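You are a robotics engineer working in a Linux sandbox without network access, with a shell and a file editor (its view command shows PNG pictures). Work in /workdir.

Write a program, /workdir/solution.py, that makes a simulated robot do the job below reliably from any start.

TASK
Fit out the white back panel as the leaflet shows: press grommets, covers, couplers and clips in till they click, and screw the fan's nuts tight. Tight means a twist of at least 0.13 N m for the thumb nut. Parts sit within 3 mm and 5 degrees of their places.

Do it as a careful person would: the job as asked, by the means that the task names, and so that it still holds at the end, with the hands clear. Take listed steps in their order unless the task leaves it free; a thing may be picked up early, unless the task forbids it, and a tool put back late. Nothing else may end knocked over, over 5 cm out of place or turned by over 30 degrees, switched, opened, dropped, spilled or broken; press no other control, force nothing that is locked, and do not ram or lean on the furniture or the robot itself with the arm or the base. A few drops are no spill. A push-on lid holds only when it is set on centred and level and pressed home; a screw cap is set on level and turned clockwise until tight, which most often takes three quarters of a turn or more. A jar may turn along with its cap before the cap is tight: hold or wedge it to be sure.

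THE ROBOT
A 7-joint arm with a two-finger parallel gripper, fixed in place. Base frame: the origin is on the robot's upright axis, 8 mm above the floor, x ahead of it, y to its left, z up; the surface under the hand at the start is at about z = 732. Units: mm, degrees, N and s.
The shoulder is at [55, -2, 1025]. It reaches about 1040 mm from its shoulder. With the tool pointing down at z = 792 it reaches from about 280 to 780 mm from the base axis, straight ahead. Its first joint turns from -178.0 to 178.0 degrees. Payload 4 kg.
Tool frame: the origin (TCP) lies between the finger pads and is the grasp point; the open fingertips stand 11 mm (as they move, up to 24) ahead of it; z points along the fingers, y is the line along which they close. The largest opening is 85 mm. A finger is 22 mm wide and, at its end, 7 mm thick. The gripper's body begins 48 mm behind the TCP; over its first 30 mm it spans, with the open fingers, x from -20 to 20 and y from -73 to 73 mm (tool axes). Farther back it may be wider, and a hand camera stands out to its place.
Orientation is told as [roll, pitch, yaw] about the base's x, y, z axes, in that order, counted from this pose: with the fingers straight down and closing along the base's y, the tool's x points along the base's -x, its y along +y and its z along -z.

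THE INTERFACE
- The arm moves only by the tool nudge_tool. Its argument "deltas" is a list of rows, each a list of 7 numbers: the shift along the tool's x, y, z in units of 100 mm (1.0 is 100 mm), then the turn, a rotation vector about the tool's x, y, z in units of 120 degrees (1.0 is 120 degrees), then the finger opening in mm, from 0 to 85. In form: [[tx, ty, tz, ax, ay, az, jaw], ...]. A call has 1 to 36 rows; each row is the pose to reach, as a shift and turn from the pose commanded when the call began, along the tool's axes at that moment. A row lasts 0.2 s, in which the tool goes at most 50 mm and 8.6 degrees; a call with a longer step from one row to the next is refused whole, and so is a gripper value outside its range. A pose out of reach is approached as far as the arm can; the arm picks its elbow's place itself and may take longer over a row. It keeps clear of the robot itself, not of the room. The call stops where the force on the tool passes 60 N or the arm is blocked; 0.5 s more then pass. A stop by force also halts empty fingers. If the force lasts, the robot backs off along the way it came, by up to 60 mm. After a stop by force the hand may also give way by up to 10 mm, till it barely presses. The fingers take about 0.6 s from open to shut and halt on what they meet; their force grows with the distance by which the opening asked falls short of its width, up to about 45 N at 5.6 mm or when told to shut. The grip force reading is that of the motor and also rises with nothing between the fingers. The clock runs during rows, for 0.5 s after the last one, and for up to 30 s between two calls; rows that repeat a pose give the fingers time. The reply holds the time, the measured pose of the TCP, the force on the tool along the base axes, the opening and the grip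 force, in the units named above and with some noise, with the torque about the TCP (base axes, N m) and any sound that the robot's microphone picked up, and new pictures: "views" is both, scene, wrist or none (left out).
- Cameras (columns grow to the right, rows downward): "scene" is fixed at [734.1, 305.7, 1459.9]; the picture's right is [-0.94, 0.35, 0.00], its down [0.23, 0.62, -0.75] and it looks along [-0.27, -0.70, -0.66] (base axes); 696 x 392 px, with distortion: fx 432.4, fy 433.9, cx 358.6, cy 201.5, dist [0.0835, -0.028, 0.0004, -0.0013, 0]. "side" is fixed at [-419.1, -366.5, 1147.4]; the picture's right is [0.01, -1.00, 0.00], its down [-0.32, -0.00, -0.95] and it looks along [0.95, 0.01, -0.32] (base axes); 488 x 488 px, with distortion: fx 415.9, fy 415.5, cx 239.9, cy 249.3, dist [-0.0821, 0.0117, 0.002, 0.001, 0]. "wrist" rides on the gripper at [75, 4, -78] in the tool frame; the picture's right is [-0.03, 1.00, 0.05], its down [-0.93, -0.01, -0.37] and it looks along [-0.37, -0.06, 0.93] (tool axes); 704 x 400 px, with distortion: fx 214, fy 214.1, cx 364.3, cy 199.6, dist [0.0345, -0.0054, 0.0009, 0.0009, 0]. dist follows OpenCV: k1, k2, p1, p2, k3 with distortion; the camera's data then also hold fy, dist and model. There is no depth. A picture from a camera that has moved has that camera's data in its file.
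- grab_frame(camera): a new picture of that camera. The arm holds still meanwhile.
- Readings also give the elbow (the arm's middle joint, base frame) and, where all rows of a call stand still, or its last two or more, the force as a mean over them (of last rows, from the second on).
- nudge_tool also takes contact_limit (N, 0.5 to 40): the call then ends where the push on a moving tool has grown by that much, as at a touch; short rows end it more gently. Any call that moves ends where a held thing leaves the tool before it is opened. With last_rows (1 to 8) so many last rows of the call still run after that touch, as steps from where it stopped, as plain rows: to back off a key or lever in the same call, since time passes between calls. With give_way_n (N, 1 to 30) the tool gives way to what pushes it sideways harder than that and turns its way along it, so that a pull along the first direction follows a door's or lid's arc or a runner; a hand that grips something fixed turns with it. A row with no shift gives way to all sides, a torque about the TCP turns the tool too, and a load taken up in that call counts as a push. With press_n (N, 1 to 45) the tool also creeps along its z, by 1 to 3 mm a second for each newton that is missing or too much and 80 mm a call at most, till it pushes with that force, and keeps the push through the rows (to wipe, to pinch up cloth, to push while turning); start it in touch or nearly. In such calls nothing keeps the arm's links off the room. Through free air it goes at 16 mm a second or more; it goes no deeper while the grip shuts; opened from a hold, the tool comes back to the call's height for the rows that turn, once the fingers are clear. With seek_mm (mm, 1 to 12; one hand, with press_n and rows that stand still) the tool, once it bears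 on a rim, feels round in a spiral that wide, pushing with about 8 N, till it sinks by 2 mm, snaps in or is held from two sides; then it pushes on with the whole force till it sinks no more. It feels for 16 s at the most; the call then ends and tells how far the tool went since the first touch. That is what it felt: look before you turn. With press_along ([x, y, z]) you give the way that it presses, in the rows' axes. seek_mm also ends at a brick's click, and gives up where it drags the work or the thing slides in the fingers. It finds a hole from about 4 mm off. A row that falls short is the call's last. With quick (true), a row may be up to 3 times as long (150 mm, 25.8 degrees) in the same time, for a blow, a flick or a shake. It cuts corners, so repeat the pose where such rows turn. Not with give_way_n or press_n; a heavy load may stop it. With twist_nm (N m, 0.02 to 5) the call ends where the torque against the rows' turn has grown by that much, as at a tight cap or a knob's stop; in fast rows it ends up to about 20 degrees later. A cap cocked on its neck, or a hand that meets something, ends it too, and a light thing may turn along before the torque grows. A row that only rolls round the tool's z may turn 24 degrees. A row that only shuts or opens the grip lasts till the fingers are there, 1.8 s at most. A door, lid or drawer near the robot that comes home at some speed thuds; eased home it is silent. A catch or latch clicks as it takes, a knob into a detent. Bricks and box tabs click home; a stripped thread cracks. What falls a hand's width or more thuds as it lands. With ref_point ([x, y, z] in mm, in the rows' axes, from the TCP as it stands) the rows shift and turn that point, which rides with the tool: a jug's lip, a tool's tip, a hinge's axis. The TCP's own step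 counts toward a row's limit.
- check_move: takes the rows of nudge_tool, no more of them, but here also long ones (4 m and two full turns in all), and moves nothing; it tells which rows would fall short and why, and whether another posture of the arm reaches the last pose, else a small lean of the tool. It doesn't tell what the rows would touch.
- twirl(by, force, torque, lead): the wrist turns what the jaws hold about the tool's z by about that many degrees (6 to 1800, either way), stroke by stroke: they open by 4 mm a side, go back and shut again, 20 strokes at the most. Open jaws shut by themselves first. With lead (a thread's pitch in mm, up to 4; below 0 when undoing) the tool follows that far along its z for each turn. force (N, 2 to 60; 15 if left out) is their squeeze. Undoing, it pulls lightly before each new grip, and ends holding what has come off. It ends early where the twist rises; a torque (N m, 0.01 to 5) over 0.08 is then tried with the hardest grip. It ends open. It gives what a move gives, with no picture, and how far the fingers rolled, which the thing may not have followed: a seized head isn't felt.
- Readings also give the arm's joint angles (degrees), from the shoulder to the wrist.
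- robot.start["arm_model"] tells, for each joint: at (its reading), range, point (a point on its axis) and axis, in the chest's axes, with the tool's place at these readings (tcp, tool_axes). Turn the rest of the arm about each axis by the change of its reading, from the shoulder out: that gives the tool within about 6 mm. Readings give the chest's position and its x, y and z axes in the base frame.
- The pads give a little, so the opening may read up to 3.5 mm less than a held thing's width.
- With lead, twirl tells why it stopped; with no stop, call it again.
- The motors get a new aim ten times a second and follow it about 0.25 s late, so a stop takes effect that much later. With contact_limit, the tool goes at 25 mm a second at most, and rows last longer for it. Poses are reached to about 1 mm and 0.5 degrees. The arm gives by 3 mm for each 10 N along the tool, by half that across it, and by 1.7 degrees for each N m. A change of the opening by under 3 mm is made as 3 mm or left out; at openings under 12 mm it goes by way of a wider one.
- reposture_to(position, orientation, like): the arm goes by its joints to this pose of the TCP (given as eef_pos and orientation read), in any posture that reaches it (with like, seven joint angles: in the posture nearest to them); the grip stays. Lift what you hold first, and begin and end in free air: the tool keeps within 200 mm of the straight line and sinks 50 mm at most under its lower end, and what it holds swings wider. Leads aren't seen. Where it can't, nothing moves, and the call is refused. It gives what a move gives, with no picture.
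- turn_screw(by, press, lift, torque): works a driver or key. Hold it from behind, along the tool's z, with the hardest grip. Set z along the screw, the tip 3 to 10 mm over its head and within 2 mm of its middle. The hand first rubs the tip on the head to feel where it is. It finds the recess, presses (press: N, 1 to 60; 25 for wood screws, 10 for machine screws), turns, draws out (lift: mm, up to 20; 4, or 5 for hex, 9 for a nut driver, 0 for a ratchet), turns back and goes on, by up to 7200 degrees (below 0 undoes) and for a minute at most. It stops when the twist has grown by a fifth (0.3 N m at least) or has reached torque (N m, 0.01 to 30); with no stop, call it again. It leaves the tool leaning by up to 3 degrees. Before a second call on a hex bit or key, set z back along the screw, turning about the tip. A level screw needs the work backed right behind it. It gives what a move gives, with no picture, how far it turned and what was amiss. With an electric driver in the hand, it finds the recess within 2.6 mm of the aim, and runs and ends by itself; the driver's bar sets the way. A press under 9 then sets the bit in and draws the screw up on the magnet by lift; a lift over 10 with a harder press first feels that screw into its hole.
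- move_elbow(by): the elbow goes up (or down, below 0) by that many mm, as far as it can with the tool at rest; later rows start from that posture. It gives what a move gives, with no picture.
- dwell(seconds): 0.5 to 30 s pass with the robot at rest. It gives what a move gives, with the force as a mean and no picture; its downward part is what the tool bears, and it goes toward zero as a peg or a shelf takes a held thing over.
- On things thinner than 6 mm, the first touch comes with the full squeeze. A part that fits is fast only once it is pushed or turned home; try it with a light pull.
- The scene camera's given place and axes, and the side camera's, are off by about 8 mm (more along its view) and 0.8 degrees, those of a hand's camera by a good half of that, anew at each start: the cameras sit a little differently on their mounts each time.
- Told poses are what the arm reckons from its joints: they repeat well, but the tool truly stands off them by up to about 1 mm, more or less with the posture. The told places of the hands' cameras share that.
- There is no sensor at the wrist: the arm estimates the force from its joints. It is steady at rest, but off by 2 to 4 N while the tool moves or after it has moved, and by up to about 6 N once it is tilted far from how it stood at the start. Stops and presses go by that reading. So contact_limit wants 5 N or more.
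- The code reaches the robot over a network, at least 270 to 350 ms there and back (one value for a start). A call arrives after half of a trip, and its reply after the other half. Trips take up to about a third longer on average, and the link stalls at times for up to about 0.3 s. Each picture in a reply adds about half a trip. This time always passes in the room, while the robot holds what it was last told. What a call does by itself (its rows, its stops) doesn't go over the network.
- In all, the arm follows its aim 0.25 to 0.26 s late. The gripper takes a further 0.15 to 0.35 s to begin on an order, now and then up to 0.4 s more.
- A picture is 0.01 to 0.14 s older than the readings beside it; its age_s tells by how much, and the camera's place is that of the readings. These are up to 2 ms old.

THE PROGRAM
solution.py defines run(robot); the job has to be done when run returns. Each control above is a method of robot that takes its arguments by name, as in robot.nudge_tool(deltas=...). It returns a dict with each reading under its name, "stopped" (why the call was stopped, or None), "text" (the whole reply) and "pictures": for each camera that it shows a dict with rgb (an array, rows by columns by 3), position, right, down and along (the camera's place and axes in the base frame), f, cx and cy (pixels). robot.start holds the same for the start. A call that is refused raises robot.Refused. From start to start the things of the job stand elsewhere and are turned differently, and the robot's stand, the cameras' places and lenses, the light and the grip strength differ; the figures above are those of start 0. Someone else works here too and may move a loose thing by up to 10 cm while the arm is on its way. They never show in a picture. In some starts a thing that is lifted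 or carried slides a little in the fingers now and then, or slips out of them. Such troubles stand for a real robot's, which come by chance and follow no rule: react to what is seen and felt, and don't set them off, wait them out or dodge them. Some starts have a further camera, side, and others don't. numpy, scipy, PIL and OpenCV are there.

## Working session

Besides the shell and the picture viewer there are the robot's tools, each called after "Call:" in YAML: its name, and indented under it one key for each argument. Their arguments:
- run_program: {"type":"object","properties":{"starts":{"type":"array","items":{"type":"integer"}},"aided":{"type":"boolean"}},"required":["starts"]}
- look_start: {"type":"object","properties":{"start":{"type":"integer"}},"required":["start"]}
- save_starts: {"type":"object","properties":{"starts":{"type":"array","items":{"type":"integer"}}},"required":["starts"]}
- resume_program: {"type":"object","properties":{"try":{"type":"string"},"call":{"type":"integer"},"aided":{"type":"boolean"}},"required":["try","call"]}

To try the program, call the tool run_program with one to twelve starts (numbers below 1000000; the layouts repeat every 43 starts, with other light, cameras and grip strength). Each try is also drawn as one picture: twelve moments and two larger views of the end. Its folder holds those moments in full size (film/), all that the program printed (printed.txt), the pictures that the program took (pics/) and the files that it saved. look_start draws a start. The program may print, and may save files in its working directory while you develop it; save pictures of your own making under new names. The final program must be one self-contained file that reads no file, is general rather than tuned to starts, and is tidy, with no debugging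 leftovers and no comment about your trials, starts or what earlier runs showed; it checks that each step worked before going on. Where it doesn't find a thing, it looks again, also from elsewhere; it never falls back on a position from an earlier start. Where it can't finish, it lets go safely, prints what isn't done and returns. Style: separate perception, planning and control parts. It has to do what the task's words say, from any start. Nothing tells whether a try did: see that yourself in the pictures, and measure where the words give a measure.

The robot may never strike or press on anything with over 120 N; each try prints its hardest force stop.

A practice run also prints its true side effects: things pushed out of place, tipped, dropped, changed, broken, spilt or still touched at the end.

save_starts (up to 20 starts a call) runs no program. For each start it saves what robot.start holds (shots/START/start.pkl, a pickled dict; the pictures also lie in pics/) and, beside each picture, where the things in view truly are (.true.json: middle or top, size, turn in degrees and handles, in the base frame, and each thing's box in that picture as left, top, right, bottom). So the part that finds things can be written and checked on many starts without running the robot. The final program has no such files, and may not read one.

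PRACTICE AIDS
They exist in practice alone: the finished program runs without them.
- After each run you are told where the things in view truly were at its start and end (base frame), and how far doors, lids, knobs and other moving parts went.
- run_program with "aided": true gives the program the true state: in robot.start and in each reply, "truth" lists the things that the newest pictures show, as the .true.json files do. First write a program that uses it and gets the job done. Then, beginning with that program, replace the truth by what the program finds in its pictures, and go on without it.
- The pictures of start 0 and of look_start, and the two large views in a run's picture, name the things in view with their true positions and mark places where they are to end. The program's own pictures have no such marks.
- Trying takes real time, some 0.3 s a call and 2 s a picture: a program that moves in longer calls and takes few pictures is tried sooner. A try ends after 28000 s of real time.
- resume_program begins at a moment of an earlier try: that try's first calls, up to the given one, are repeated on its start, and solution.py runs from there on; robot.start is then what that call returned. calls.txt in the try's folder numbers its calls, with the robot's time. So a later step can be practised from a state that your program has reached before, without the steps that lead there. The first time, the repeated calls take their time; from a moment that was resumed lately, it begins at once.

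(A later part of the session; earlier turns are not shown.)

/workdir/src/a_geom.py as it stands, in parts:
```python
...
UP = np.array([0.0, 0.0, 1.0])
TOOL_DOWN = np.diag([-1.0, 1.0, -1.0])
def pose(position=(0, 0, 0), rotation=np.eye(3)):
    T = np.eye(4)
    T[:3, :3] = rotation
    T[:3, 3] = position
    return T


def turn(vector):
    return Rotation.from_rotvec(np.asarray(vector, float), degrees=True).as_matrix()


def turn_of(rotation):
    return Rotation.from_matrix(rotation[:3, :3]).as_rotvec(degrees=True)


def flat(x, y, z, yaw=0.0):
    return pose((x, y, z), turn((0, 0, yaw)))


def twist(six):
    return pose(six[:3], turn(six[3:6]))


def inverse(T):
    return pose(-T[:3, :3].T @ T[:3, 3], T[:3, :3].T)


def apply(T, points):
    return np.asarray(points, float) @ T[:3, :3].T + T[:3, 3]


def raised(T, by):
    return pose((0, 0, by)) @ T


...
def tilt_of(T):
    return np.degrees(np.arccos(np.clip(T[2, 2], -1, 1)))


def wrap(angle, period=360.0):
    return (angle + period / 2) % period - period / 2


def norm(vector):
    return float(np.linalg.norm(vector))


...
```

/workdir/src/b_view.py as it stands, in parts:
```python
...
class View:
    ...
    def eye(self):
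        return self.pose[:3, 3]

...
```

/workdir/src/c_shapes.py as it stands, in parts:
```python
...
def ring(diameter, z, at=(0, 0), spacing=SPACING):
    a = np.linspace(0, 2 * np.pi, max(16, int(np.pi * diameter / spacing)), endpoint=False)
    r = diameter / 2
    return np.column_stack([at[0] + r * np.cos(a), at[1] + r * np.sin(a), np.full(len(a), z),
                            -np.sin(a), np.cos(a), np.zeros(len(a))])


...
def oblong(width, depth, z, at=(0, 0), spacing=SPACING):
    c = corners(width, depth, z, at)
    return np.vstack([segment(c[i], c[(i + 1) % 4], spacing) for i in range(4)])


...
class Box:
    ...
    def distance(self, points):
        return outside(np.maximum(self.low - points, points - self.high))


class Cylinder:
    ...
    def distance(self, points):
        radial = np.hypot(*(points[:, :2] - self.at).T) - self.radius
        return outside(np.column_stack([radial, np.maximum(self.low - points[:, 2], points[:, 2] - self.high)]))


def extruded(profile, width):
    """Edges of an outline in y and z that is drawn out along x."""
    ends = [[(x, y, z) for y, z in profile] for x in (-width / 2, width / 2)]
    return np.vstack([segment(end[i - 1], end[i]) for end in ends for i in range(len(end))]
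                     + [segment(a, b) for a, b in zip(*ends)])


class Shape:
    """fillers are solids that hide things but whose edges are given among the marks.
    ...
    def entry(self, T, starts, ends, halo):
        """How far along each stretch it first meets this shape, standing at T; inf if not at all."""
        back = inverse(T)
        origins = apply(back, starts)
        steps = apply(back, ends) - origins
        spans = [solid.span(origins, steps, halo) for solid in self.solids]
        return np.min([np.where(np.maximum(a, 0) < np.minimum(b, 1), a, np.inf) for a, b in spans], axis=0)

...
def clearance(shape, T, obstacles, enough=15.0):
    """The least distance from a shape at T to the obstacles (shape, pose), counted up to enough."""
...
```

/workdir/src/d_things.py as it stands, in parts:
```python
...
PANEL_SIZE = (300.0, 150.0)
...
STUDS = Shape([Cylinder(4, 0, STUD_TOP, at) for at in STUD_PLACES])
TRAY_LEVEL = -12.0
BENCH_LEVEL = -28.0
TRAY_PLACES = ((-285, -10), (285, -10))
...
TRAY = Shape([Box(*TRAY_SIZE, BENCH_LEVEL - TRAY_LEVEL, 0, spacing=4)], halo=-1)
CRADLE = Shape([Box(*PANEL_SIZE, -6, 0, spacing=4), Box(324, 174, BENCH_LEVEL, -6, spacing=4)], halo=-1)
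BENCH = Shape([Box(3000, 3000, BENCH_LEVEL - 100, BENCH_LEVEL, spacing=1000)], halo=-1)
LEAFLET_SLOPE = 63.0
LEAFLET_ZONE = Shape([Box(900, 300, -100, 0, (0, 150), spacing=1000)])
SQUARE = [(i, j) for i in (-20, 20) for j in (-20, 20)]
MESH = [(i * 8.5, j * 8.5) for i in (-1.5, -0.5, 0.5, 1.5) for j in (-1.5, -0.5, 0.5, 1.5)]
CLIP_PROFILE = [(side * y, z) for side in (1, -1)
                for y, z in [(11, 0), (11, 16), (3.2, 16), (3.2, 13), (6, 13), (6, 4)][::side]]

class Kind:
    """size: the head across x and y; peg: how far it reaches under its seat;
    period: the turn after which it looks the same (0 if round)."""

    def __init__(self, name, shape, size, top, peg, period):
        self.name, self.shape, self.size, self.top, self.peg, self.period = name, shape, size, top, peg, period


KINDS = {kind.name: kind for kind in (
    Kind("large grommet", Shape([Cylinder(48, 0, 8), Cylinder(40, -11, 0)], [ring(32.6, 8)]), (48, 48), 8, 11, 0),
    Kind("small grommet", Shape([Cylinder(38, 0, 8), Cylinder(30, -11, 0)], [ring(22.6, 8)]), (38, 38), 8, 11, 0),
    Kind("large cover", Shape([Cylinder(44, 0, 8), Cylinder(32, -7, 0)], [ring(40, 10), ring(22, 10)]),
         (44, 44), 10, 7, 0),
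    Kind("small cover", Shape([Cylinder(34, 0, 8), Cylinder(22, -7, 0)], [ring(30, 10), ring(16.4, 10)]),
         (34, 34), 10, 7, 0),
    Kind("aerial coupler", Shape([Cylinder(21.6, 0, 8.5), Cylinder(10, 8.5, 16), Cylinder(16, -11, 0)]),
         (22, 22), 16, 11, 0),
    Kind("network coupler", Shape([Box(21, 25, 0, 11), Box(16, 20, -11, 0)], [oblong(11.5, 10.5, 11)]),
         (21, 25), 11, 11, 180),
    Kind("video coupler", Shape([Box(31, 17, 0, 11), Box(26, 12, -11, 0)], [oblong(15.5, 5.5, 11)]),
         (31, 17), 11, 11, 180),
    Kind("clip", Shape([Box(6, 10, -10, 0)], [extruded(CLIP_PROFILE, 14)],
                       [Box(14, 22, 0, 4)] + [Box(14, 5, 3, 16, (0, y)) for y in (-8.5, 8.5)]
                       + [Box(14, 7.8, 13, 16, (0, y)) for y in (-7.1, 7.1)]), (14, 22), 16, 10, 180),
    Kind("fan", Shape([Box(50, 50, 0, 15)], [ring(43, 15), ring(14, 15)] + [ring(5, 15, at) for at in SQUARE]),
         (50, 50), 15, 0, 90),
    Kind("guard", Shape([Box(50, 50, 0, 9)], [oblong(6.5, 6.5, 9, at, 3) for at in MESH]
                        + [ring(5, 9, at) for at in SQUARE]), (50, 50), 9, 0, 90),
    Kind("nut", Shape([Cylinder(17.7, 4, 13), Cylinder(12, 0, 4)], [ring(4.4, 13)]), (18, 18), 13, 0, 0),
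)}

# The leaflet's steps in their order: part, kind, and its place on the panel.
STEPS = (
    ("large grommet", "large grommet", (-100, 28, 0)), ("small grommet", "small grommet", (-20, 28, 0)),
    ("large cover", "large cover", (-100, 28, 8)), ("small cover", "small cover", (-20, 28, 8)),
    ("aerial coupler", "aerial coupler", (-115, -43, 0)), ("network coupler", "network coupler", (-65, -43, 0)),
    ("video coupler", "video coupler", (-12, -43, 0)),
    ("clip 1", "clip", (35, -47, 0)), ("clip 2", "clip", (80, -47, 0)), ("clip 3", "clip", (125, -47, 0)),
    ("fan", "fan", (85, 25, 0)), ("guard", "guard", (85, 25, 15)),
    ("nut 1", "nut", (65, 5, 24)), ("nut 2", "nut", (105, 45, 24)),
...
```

View /workdir/dev/a.png

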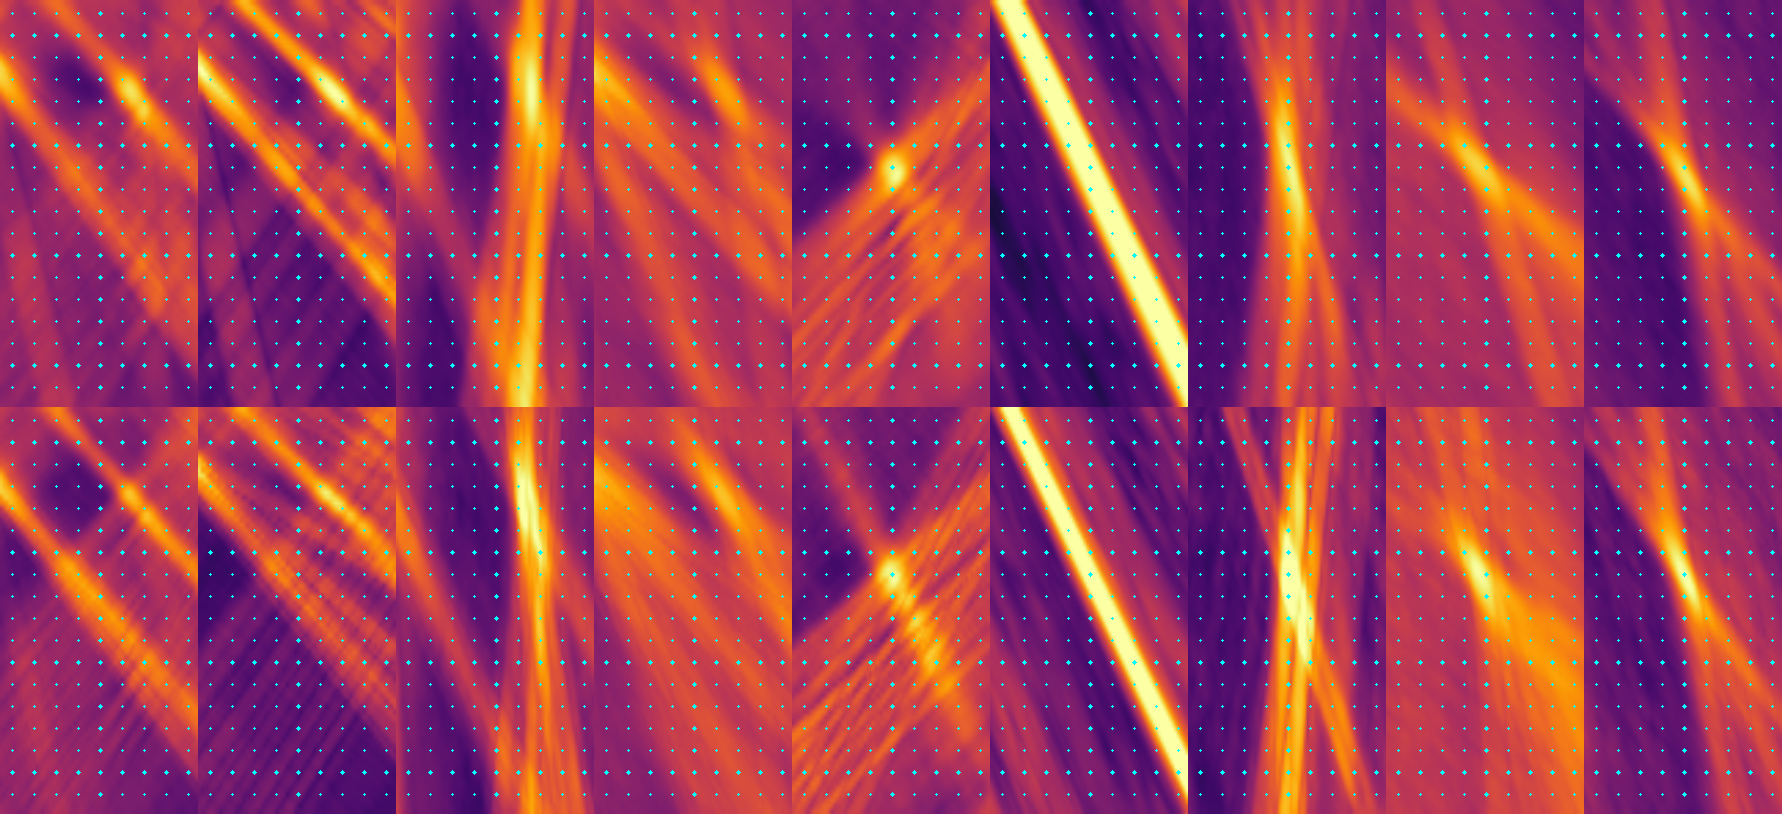

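```bash
cd /workdir && python3 - <<'E'
p='src/d_things.py'; s=open(p).read()
s=s.replace("Box(*PANEL_SIZE, -6, 0, spacing=4), Box(324, 174, BENCH_LEVEL, -6, spacing=4)","Box(*PANEL_SIZE, -5, 0, spacing=4), Box(330, 180, BENCH_LEVEL, -5, spacing=4)")
a=s.index('class Kind:'); b=s.index('# The leaflet')
s=s[:a]+'''class Kind:
    """size: the head across x and y; sides: the heights between which the fingers can hold it;
    period: the turn after which it looks the same (0 if round); bore: the opening in its middle."""

    def __init__(self, name, size, sides, period, shape, bore=0):
        self.name, self.size, self.sides, self.period, self.shape, self.bore = name, size, sides, period, shape, bore
        self.top = max(shape.hull[:, 2].max(), shape.marks[:, 2].max(initial=0))
        self.peg = -shape.hull[:, 2].min()
        self.symmetries = [flat(0, 0, 0, yaw) for yaw in np.arange(0, 360, period or 15)]


KINDS = {kind.name: kind for kind in (
    Kind("large grommet", (48, 48), (0, 8), 0,
         Shape([Cylinder(48, 0, 8), Cylinder(40, -11, 0)], [ring(32.6, 8), ring(32.6, -11)]), 32.6),
    Kind("small grommet", (38, 38), (0, 8), 0,
         Shape([Cylinder(38, 0, 8), Cylinder(30, -11, 0)], [ring(22.6, 8), ring(22.6, -11)]), 22.6),
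    Kind("large cover", (44, 44), (0, 8), 0,
         Shape([Cylinder(44, 0, 8), Cylinder(32, -7, 0)], [ring(40, 10), ring(22, 10)], [Cylinder(40, 8, 10)])),
    Kind("small cover", (34, 34), (0, 8), 0,
         Shape([Cylinder(34, 0, 8), Cylinder(22, -7, 0)], [ring(30, 10), ring(16.4, 10)], [Cylinder(30, 8, 10)])),
    Kind("aerial coupler", (22, 22), (0, 8), 0,
         Shape([Cylinder(21.6, 0, 8.5), Cylinder(10, 8.5, 16), Cylinder(16, -11, 0)])),
    Kind("network coupler", (21, 25), (0, 11), 180,
         Shape([Box(21, 25, 0, 11), Box(16, 20, -11, 0)], [oblong(11.5, 10.5, 11)])),
    Kind("video coupler", (31, 17), (0, 11), 180,
         Shape([Box(31, 17, 0, 11), Box(26, 12, -11, 0)], [oblong(15.5, 5.5, 11)])),
    Kind("clip", (14, 22), (0, 16), 180,
         Shape([Box(6, 10, -10, 0)], [extruded(CLIP_PROFILE, 14)],
               [Box(14, 22, 0, 4)] + [Box(14, 5, 3, 16, (0, y)) for y in (-8.5, 8.5)]
               + [Box(14, 7.8, 13, 16, (0, y)) for y in (-7.1, 7.1)])),
    Kind("fan", (50, 50), (0, 15), 90,
         Shape([Box(50, 50, 0, 15)], [ring(43, 15), ring(14, 15)] + [ring(5, 15, at) for at in SQUARE])),
    Kind("guard", (50, 50), (0, 9), 90,
         Shape([Box(50, 50, 0, 9)], [oblong(6.5, 6.5, 9, at, 3) for at in MESH] + [ring(5, 9, at) for at in SQUARE])),
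    Kind("nut", (18, 18), (4, 13), 0,
         Shape([Cylinder(17.7, 4, 13), Cylinder(12, 0, 4)], [ring(4.4, 13), ring(4.4, 0)])),
)}

'''+s[b:]
a=s.index("# The leaflet's steps")
s=s[:a]+'''# The leaflet's steps in their order: part, kind, its place on the panel, and the part that it sits on.
STEPS = (
    ("large grommet", "large grommet", (-100, 28, 0), None),
    ("small grommet", "small grommet", (-20, 28, 0), None),
    ("large cover", "large cover", (-100, 28, 8), "large grommet"),
    ("small cover", "small cover", (-20, 28, 8), "small grommet"),
    ("aerial coupler", "aerial coupler", (-115, -43, 0), None),
    ("network coupler", "network coupler", (-65, -43, 0), None),
    ("video coupler", "video coupler", (-12, -43, 0), None),
    ("clip 1", "clip", (35, -47, 0), None),
    ("clip 2", "clip", (80, -47, 0), None),
    ("clip 3", "clip", (125, -47, 0), None),
    ("fan", "fan", (85, 25, 0), None),
    ("guard", "guard", (85, 25, 15), "fan"),
    ("nut 1", "nut", (65, 5, 24), "guard"),
    ("nut 2", "nut", (105, 45, 24), "guard"),
)
'''
open(p,'w').write(s)
E
cat > src/g_hand.py <<'E'


# ======================================================================================
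# The hand's own shape, and the scene as it is known
# ======================================================================================

PAD_WIDTH = 22.0


def tip_reach(gap):
    """How far the fingertips stand ahead of the TCP at this opening."""
    return np.sqrt(57.15 ** 2 - (gap / 2 - 4.9) ** 2) - 32.7


@lru_cache(maxsize=None)
def fingers(gap):
    tip = tip_reach(gap)
    links = ((PAD_WIDTH, 7, 0, 0, 38, 1.2), (18, 7, 7, 8, 38, 2), (38, 34, 0, 38, 72, 4))
    return Shape([Box(width, thick, tip - far, tip - near, (0, side * (gap / 2 + out + thick / 2)), spacing)
                  for width, thick, out, near, far, spacing in links for side in (-1, 1)])


@lru_cache(maxsize=None)
def housing(eye):
    """The gripper's body, the wrist and what they carry; the camera's lens is at eye in the tool frame."""
    return Shape([Box(40, 146, -98, -48, spacing=5), Cylinder(78, -350, -96, spacing=5),
                  Box(24, 36, -116, -76, (-41, 0), spacing=4), Box(48, 92, -162, -133, (58, 0), spacing=5),
                  Box(36, 32, eye[2] - 33, eye[2] + 3, eye[:2], spacing=4)])


class Part:
    """pose is None while it isn't known; lead then is where the part was last known to be."""

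    def __init__(self, name, kind, place, base):
        self.name, self.kind, self.place, self.base = name, KINDS[kind], place, base
        self.pose = self.lead = self.slot = None
        self.done = False

    def lose(self, lead):
        self.pose, self.lead = None, lead


class Scene:
    def __init__(self, panel):
        self.panel = panel
        self.trays = [panel @ flat(*at, TRAY_LEVEL) for at in TRAY_PLACES]
        self.boards = [(BENCH, panel), (CRADLE, panel)] + [(TRAY, tray) for tray in self.trays]
        self.leaflet = self.leaflet_at(NEAREST_LEAFLET, 0)
        self.parts = [Part(*step) for step in STEPS]

    def leaflet_at(self, y, yaw):
        """The zone that the leaflet takes up if its foot crosses the panel's y axis there."""
        return LEAFLET_ZONE, self.panel @ flat(0, y, BENCH_LEVEL, yaw) @ twist((0, 0, 0, LEAFLET_SLOPE, 0, 0))

    def others(self, part=None):
        """All known parts but this one."""
        return [(other.kind.shape, other.pose) for other in self.parts if other is not part and other.pose is not None]

    def solids(self, part=None):
        return [*self.boards, (STUDS, self.panel), *self.others(part)]

    def obstacles(self, part=None):
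        return [*self.solids(part), self.leaflet]

    def goal(self, part):
        return self.panel @ flat(*part.place)

    def heights(self, xy, solids):
        """The height of the topmost of the solids at each place."""
        above, below = (np.column_stack([xy, np.full(len(xy), self.panel[2, 3] + z)]) for z in (100, -100))
        return above[:, 2] - 200 * np.min([shape.entry(T, above, below, 0) for shape, T in solids], axis=0)

    def in_holes(self, xy, margin):
        """Which places lie in a hole of the panel or a slot of a tray."""
        inside = np.zeros(len(xy), bool)
        for part in self.parts:
            for T in (part.slot, self.goal(part)) if part.kind.peg else ():
                if T is not None:
                    depth = np.full(len(xy), T[2, 3] - part.kind.peg / 2)
                    inside |= part.kind.shape.distance(T, np.column_stack([xy, depth])) < min(margin, 3)
        return inside
E
sed -i 's/^LEAFLET_SLOPE = 63.0/LEAFLET_SLOPE = 63.0\nNEAREST_LEAFLET = 102.0/' src/d_things.py
cat > src/k_plan.py <<'E'


# ======================================================================================
# Planning 1: what the arm can reach
# ======================================================================================

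SHOULDER = np.array([60.0, 0.0, 1025.0])
UPPER_ARM, FOREARM, WRIST_TO_TCP = 420.8, 314.3, 309.5
EASY_SPAN = (270.0, 714.0)


def attitude(yaw, lean=0.0):
    """The tool pointing down, its camera toward yaw + 180, leant about the closing line
    so that the fingers point toward the camera's side."""
    return turn((0, 0, yaw)) @ TOOL_DOWN @ turn((0, lean, 0))


def bearing(position):
    return np.degrees(np.arctan2(position[1] - SHOULDER[1], position[0] - SHOULDER[0]))


def yaw_and_lean(T):
    """The tool's yaw, counted so that the last joint stays within its range, and its lean."""
    middle = bearing(T[:3, 3]) + 180
    yaw = middle + wrap(np.degrees(np.arctan2(-T[0, 1], T[1, 1])) - middle)
    return yaw, turn_of(attitude(yaw).T @ T[:3, :3])[1]


def strain(T):
    """How awkward this tool pose is for the arm with its elbow up; inf if it is out of easy reach."""
    wrist = T[:3, 3] - WRIST_TO_TCP * T[:3, 2]
    span = norm(wrist - SHOULDER)
    if not EASY_SPAN[0] < span < EASY_SPAN[1]:
        return np.inf
    slope = (np.arccos((wrist[2] - SHOULDER[2]) / span)
             + np.arccos((FOREARM ** 2 + span ** 2 - UPPER_ARM ** 2) / (2 * FOREARM * span)))
    hand = (turn((0, 0, bearing(wrist))) @ turn((0, np.degrees(slope), 0))).T @ T[:3, :3]
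    swivel, bend, roll = np.degrees([np.arctan2(hand[1, 2], hand[0, 2]), np.arccos(np.clip(hand[2, 2], -1, 1)),
                                     np.arctan2(-hand[2, 1], hand[2, 0])])
    if abs(swivel) > 100 or not 12 < bend < 108 or abs(roll) > 150:
        return np.inf
    return (swivel / 80) ** 2 + (roll / 110) ** 2


def line(start, goal, step, swing=7.5):
    """Poses from start (left out) to goal, at most step mm and swing degrees apart."""
    angles = np.array([yaw_and_lean(T) for T in (start, goal)])
    rests = np.array([turn_of(attitude(*a).T @ T[:3, :3]) for a, T in zip(angles, (start, goal))])
    shift = goal[:3, 3] - start[:3, 3]
    sweep = norm(angles[1] - angles[0]) + norm(rests[1] - rests[0])
    count = int(np.ceil(max(norm(shift) / step, sweep / swing, 1)))
    return [pose(start[:3, 3] + u * shift, attitude(*((1 - u, u) @ angles)) @ turn((1 - u, u) @ rests))
            for u in np.arange(1, count + 1) / count]


def backed_off(tool, height):
    """The tool drawn back by that height within the plane of its pads."""
    way = UP - tool[2, 1] * tool[:3, 1]
    return pose(way * height / way[2]) @ tool


# ======================================================================================
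# Planning 2: holds and transfers
# ======================================================================================

PLAY = 9.0
LEANS = (0, 7, 13, 19, 26, 33, 40, 47, 54, 62, 70, 80, 90, 100, 110, 120, 130, 140, 150, 160, 170, 180)
STAGING_SPOTS = ((0, -160), (-110, -160), (110, -160))


class Hold:
    """A way to have a part in the fingers: its pose in the tool frame and its width there."""

    def __init__(self, in_tool, width, cost=0.0):
        self.in_tool, self.width, self.cost = in_tool, width, cost

    def tool(self, part_pose):
        return part_pose @ inverse(self.in_tool)


def holds_at(kind, across, lean):
    """Holds on a part's head with the fingers at that lean to its axis, the firmest first."""
    rotation = attitude(90 - 90 * across, lean)
    width = kind.size[across]
    low, high = kind.sides
    breadth = min(kind.size[1 - across], PAD_WIDTH) if kind.period else 0
    face = np.array([x * attitude(90 - 90 * across)[:, 0] + z * UP
                     for x in np.linspace(-0.45, 0.45, 7) * breadth for z in np.linspace(low, high, 16)])
    holds = []
    for aside in (0, -4, 4, -7.5, 7.5):
        for depth in (-1.5, 0, 1.2, 2.5, 3.5, 6, 9):
            tip = (low + high) / 2 * UP + rotation @ (aside, 0, depth)
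            x, _, z = ((face - tip) @ rotation).T
            covered = np.mean((np.abs(x) < PAD_WIDTH / 2 - 1) & (z < 0))
            if covered * (high - low) > 4:
                tool = pose(tip - tip_reach(width) * rotation[:, 2], rotation)
                holds.append(Hold(inverse(tool), width, 6 * (1 - covered) + abs(aside) / 8 + 0.5 * across))
    return sorted(holds, key=lambda hold: hold.cost)


def levelled(kind, T):
    """The same pose of a round part, turned about its axis so that its x lies level."""
    if kind.period or tilt_of(T) < 2:
        return T
    return T @ flat(0, 0, 0, np.degrees(np.arctan2(-T[2, 0], T[2, 1])))


class Transfer:
    """Take the part, lying at pick, in that hold and bring it to put, which may be its goal."""

    def __init__(self, hold, pick, put, final):
        self.hold, self.pick, self.put, self.final = hold, pick, put, final


class Planner:
    def __init__(self, scene, eye):
        self.scene = scene
        self.eye = eye
        self.housing = housing(tuple(np.round(eye)))

    def room(self, tool, gap, obstacles):
        """The hand's clearance; its housing, known less well, has to keep 4 mm more."""
        least = clearance(fingers(round(gap)), tool, obstacles)
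        return least if least < 0 else min(least, clearance(self.housing, tool, obstacles, 20) - 4)

    def stance_cost(self, tool, width, obstacles):
        """How awkward it is to open or shut the fingers there; inf if it can't be done."""
        if any(self.room(tool, gap, obstacles) < 0.6 for gap in (width, width + PLAY)):
            return np.inf
        near, *farther = (self.room(backed_off(tool, h), width + PLAY, obstacles) for h in (4, 12, 24))
        if min(farther) < 1:
            return np.inf
        return max(strain(tool), strain(raised(tool, 45))) + 1.5 * max(0.0, 4.5 - near)

    def best_stance(self, hold, options, obstacles):
        """Of the options (least possible cost, extra cost, part pose), the cheapest and its cost."""
        best = (np.inf, None)
        for bound, extra, T in options:
            if bound >= best[0]:
                break
            cost = extra + self.stance_cost(hold.tool(T), hold.width, obstacles)
            if cost < best[0]:
                best = (cost, T)
        return best

    def link(self, part, picks, puts, steepest):
        """The best hold that suits one of the picks and one of the puts, each an (extra cost, pose).
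        Returns its cost, the hold and the two poses."""
        kind, obstacles = part.kind, self.scene.obstacles(part)

        def options(hold, poses):
            tools = [(extra, T, hold.tool(T)) for extra, T in poses]
            costs = [(extra + (1 + tool[2, 2]) * 6 + (tool[2, 1] * 4) ** 2, T, tool) for extra, T, tool in tools
                     if tool[2, 2] < -0.45 and abs(tool[2, 1]) < 0.65]
            bounds = [(extra + strain(tool), extra, T) for extra, T, tool in costs]
            return sorted((option for option in bounds if option[0] < np.inf), key=lambda option: option[0])

        queue = []
        for lean in {side * lean for lean in LEANS if lean <= steepest for side in (1, -1)}:
            for across in (0, 1) if kind.period == 180 else (0,):
                holds = holds_at(kind, across, lean)
                ends = options(holds[0], picks), options(holds[0], puts)
                if all(ends):
                    queue += [(hold.cost + ends[0][0][0] + ends[1][0][0], hold, ends) for hold in holds]
        best = (np.inf, None, None, None)
        for bound, hold, ends in sorted(queue, key=lambda item: item[0]):
            if bound >= best[0]:
                break
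            put_cost, put = self.best_stance(hold, ends[1][:8], obstacles)
            if put_cost < np.inf:
                pick_cost, pick = self.best_stance(hold, ends[0], obstacles)
                if hold.cost + put_cost + pick_cost < best[0]:
                    best = (hold.cost + put_cost + pick_cost, hold, pick, put)
        return best

    def stagings(self, part, rotations):
        """Poses in which the part would rest on a free stretch of the bench, turned any way about the upright."""
        kind, panel, others = part.kind, self.scene.panel, self.scene.others(part)
        for spot in STAGING_SPOTS:
            place = apply(panel, (*spot, BENCH_LEVEL))
            if all(norm((T[:3, 3] - place)[:2]) > 100 for _, T in others):
                break
        return [pose(place - (kind.shape.hull @ rotation[2]).min() * UP, turn((0, 0, yaw)) @ rotation)
                for rotation in rotations for yaw in bearing(place) + np.arange(0, 360, 15)]

    def transfer(self, part):
        """The next move for a part: to its goal if that can be done in one hold; else to the bench,
        upright, or at least lying so that it can be set upright from there."""
        kind, goal = part.kind, self.scene.goal(part)
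        start = levelled(kind, part.pose)
        picks = [(0.0, start @ S) for S in kind.symmetries]
        if kind.period:
            direct = [self.link(part, [(0.0, start @ S)], [(0.0, goal @ S)], 35) for S in kind.symmetries]
        else:
            direct = [self.link(part, picks, [(0.0, goal @ S) for S in kind.symmetries], 35)]
        cost, *move = min(direct, key=lambda link: link[0])
        if cost < 14:
            return Transfer(*move, True)
        sides = [turn(axis) for axis in ((90, 0, 0), (-90, 0, 0), (0, 90, 0), (0, -90, 0))]
        upright = [(0.0, T) for T in self.stagings(part, [np.eye(3)])]
        lying = [(3 * abs(np.cos(np.radians(bearing(T[:3, 3]) - np.degrees(np.arctan2(T[1, 2], T[0, 2]))))), T)
                 for T in self.stagings(part, sides)]
        as_it_is = [(0.0, T) for T in self.stagings(part, [start[:3, :3]])]
        for puts in (upright, lying, as_it_is):
            other_cost, *other = self.link(part, picks, puts, 180)
            if other_cost < (cost - 6 if puts is upright else np.inf):
                return Transfer(*other, False)
            if cost < np.inf:
                return Transfer(*move, True)
        return None

    # ---- ways ----

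    def way(self, start, goal, gap, part=None, hold=None):
        """Waypoints that rise no more than it takes to keep the hand, and the part in it, clear of things."""
        obstacles = self.scene.obstacles(part if hold else None)
        steps = [start] + line(start, goal, 8, 6)

        def clear(T):
            if hold is None:
                return self.room(T, gap, obstacles) > 9
            return self.room(T, gap, obstacles) > 6 and clearance(part.kind.shape, T @ hold.in_tool, obstacles) > 6

        def climb(poses):
            height, heights = poses[0][2, 3], []
            for T in poses:
                while height < max(start[2, 3], goal[2, 3]) + 250 and not clear(raised(T, height - T[2, 3])):
                    height += 3
                heights.append(height)
            return np.array(heights)

        needed = np.minimum(climb(steps), climb(steps[::-1])[::-1])
        needed[[0, -1]] = np.maximum(needed[[0, -1]], (start[2, 3], goal[2, 3]))
        apart = np.abs(np.subtract.outer(*[np.arange(len(steps))] * 2))
        heights = np.max(needed - 6.0 * np.maximum(apart - 1, 0), axis=1)
        bends = np.r_[True, np.abs(np.diff(heights, 2)) > 0.01, True]
        return [raised(T, height - T[2, 3]) for T, height, bend in zip(steps, heights, bends) if bend] + [goal]

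    def vantage(self, point, distance, beyond, aside):
        """A tool pose from which the hand camera sees a point from that distance, its line of sight
        tilted by those degrees: to beyond the point, as seen from the robot, and to one side."""
        yaw, obstacles = bearing(point), self.scene.obstacles()
        for tilt in np.arange(beyond, -50, -5.0):
            for more in (0, 20, 40):
                lens = point + (distance + more) * turn((0, 0, yaw)) @ turn((aside, 0, 0)) @ turn((0, tilt, 0)) @ UP
                rotation = attitude(yaw + 180, 12 - tilt)
                tool = pose(lens - rotation @ self.eye, rotation)
                if strain(tool) < np.inf and self.room(tool, 85, obstacles) > 14:
                    return tool
        return None
E
```

```text
(no output)
```

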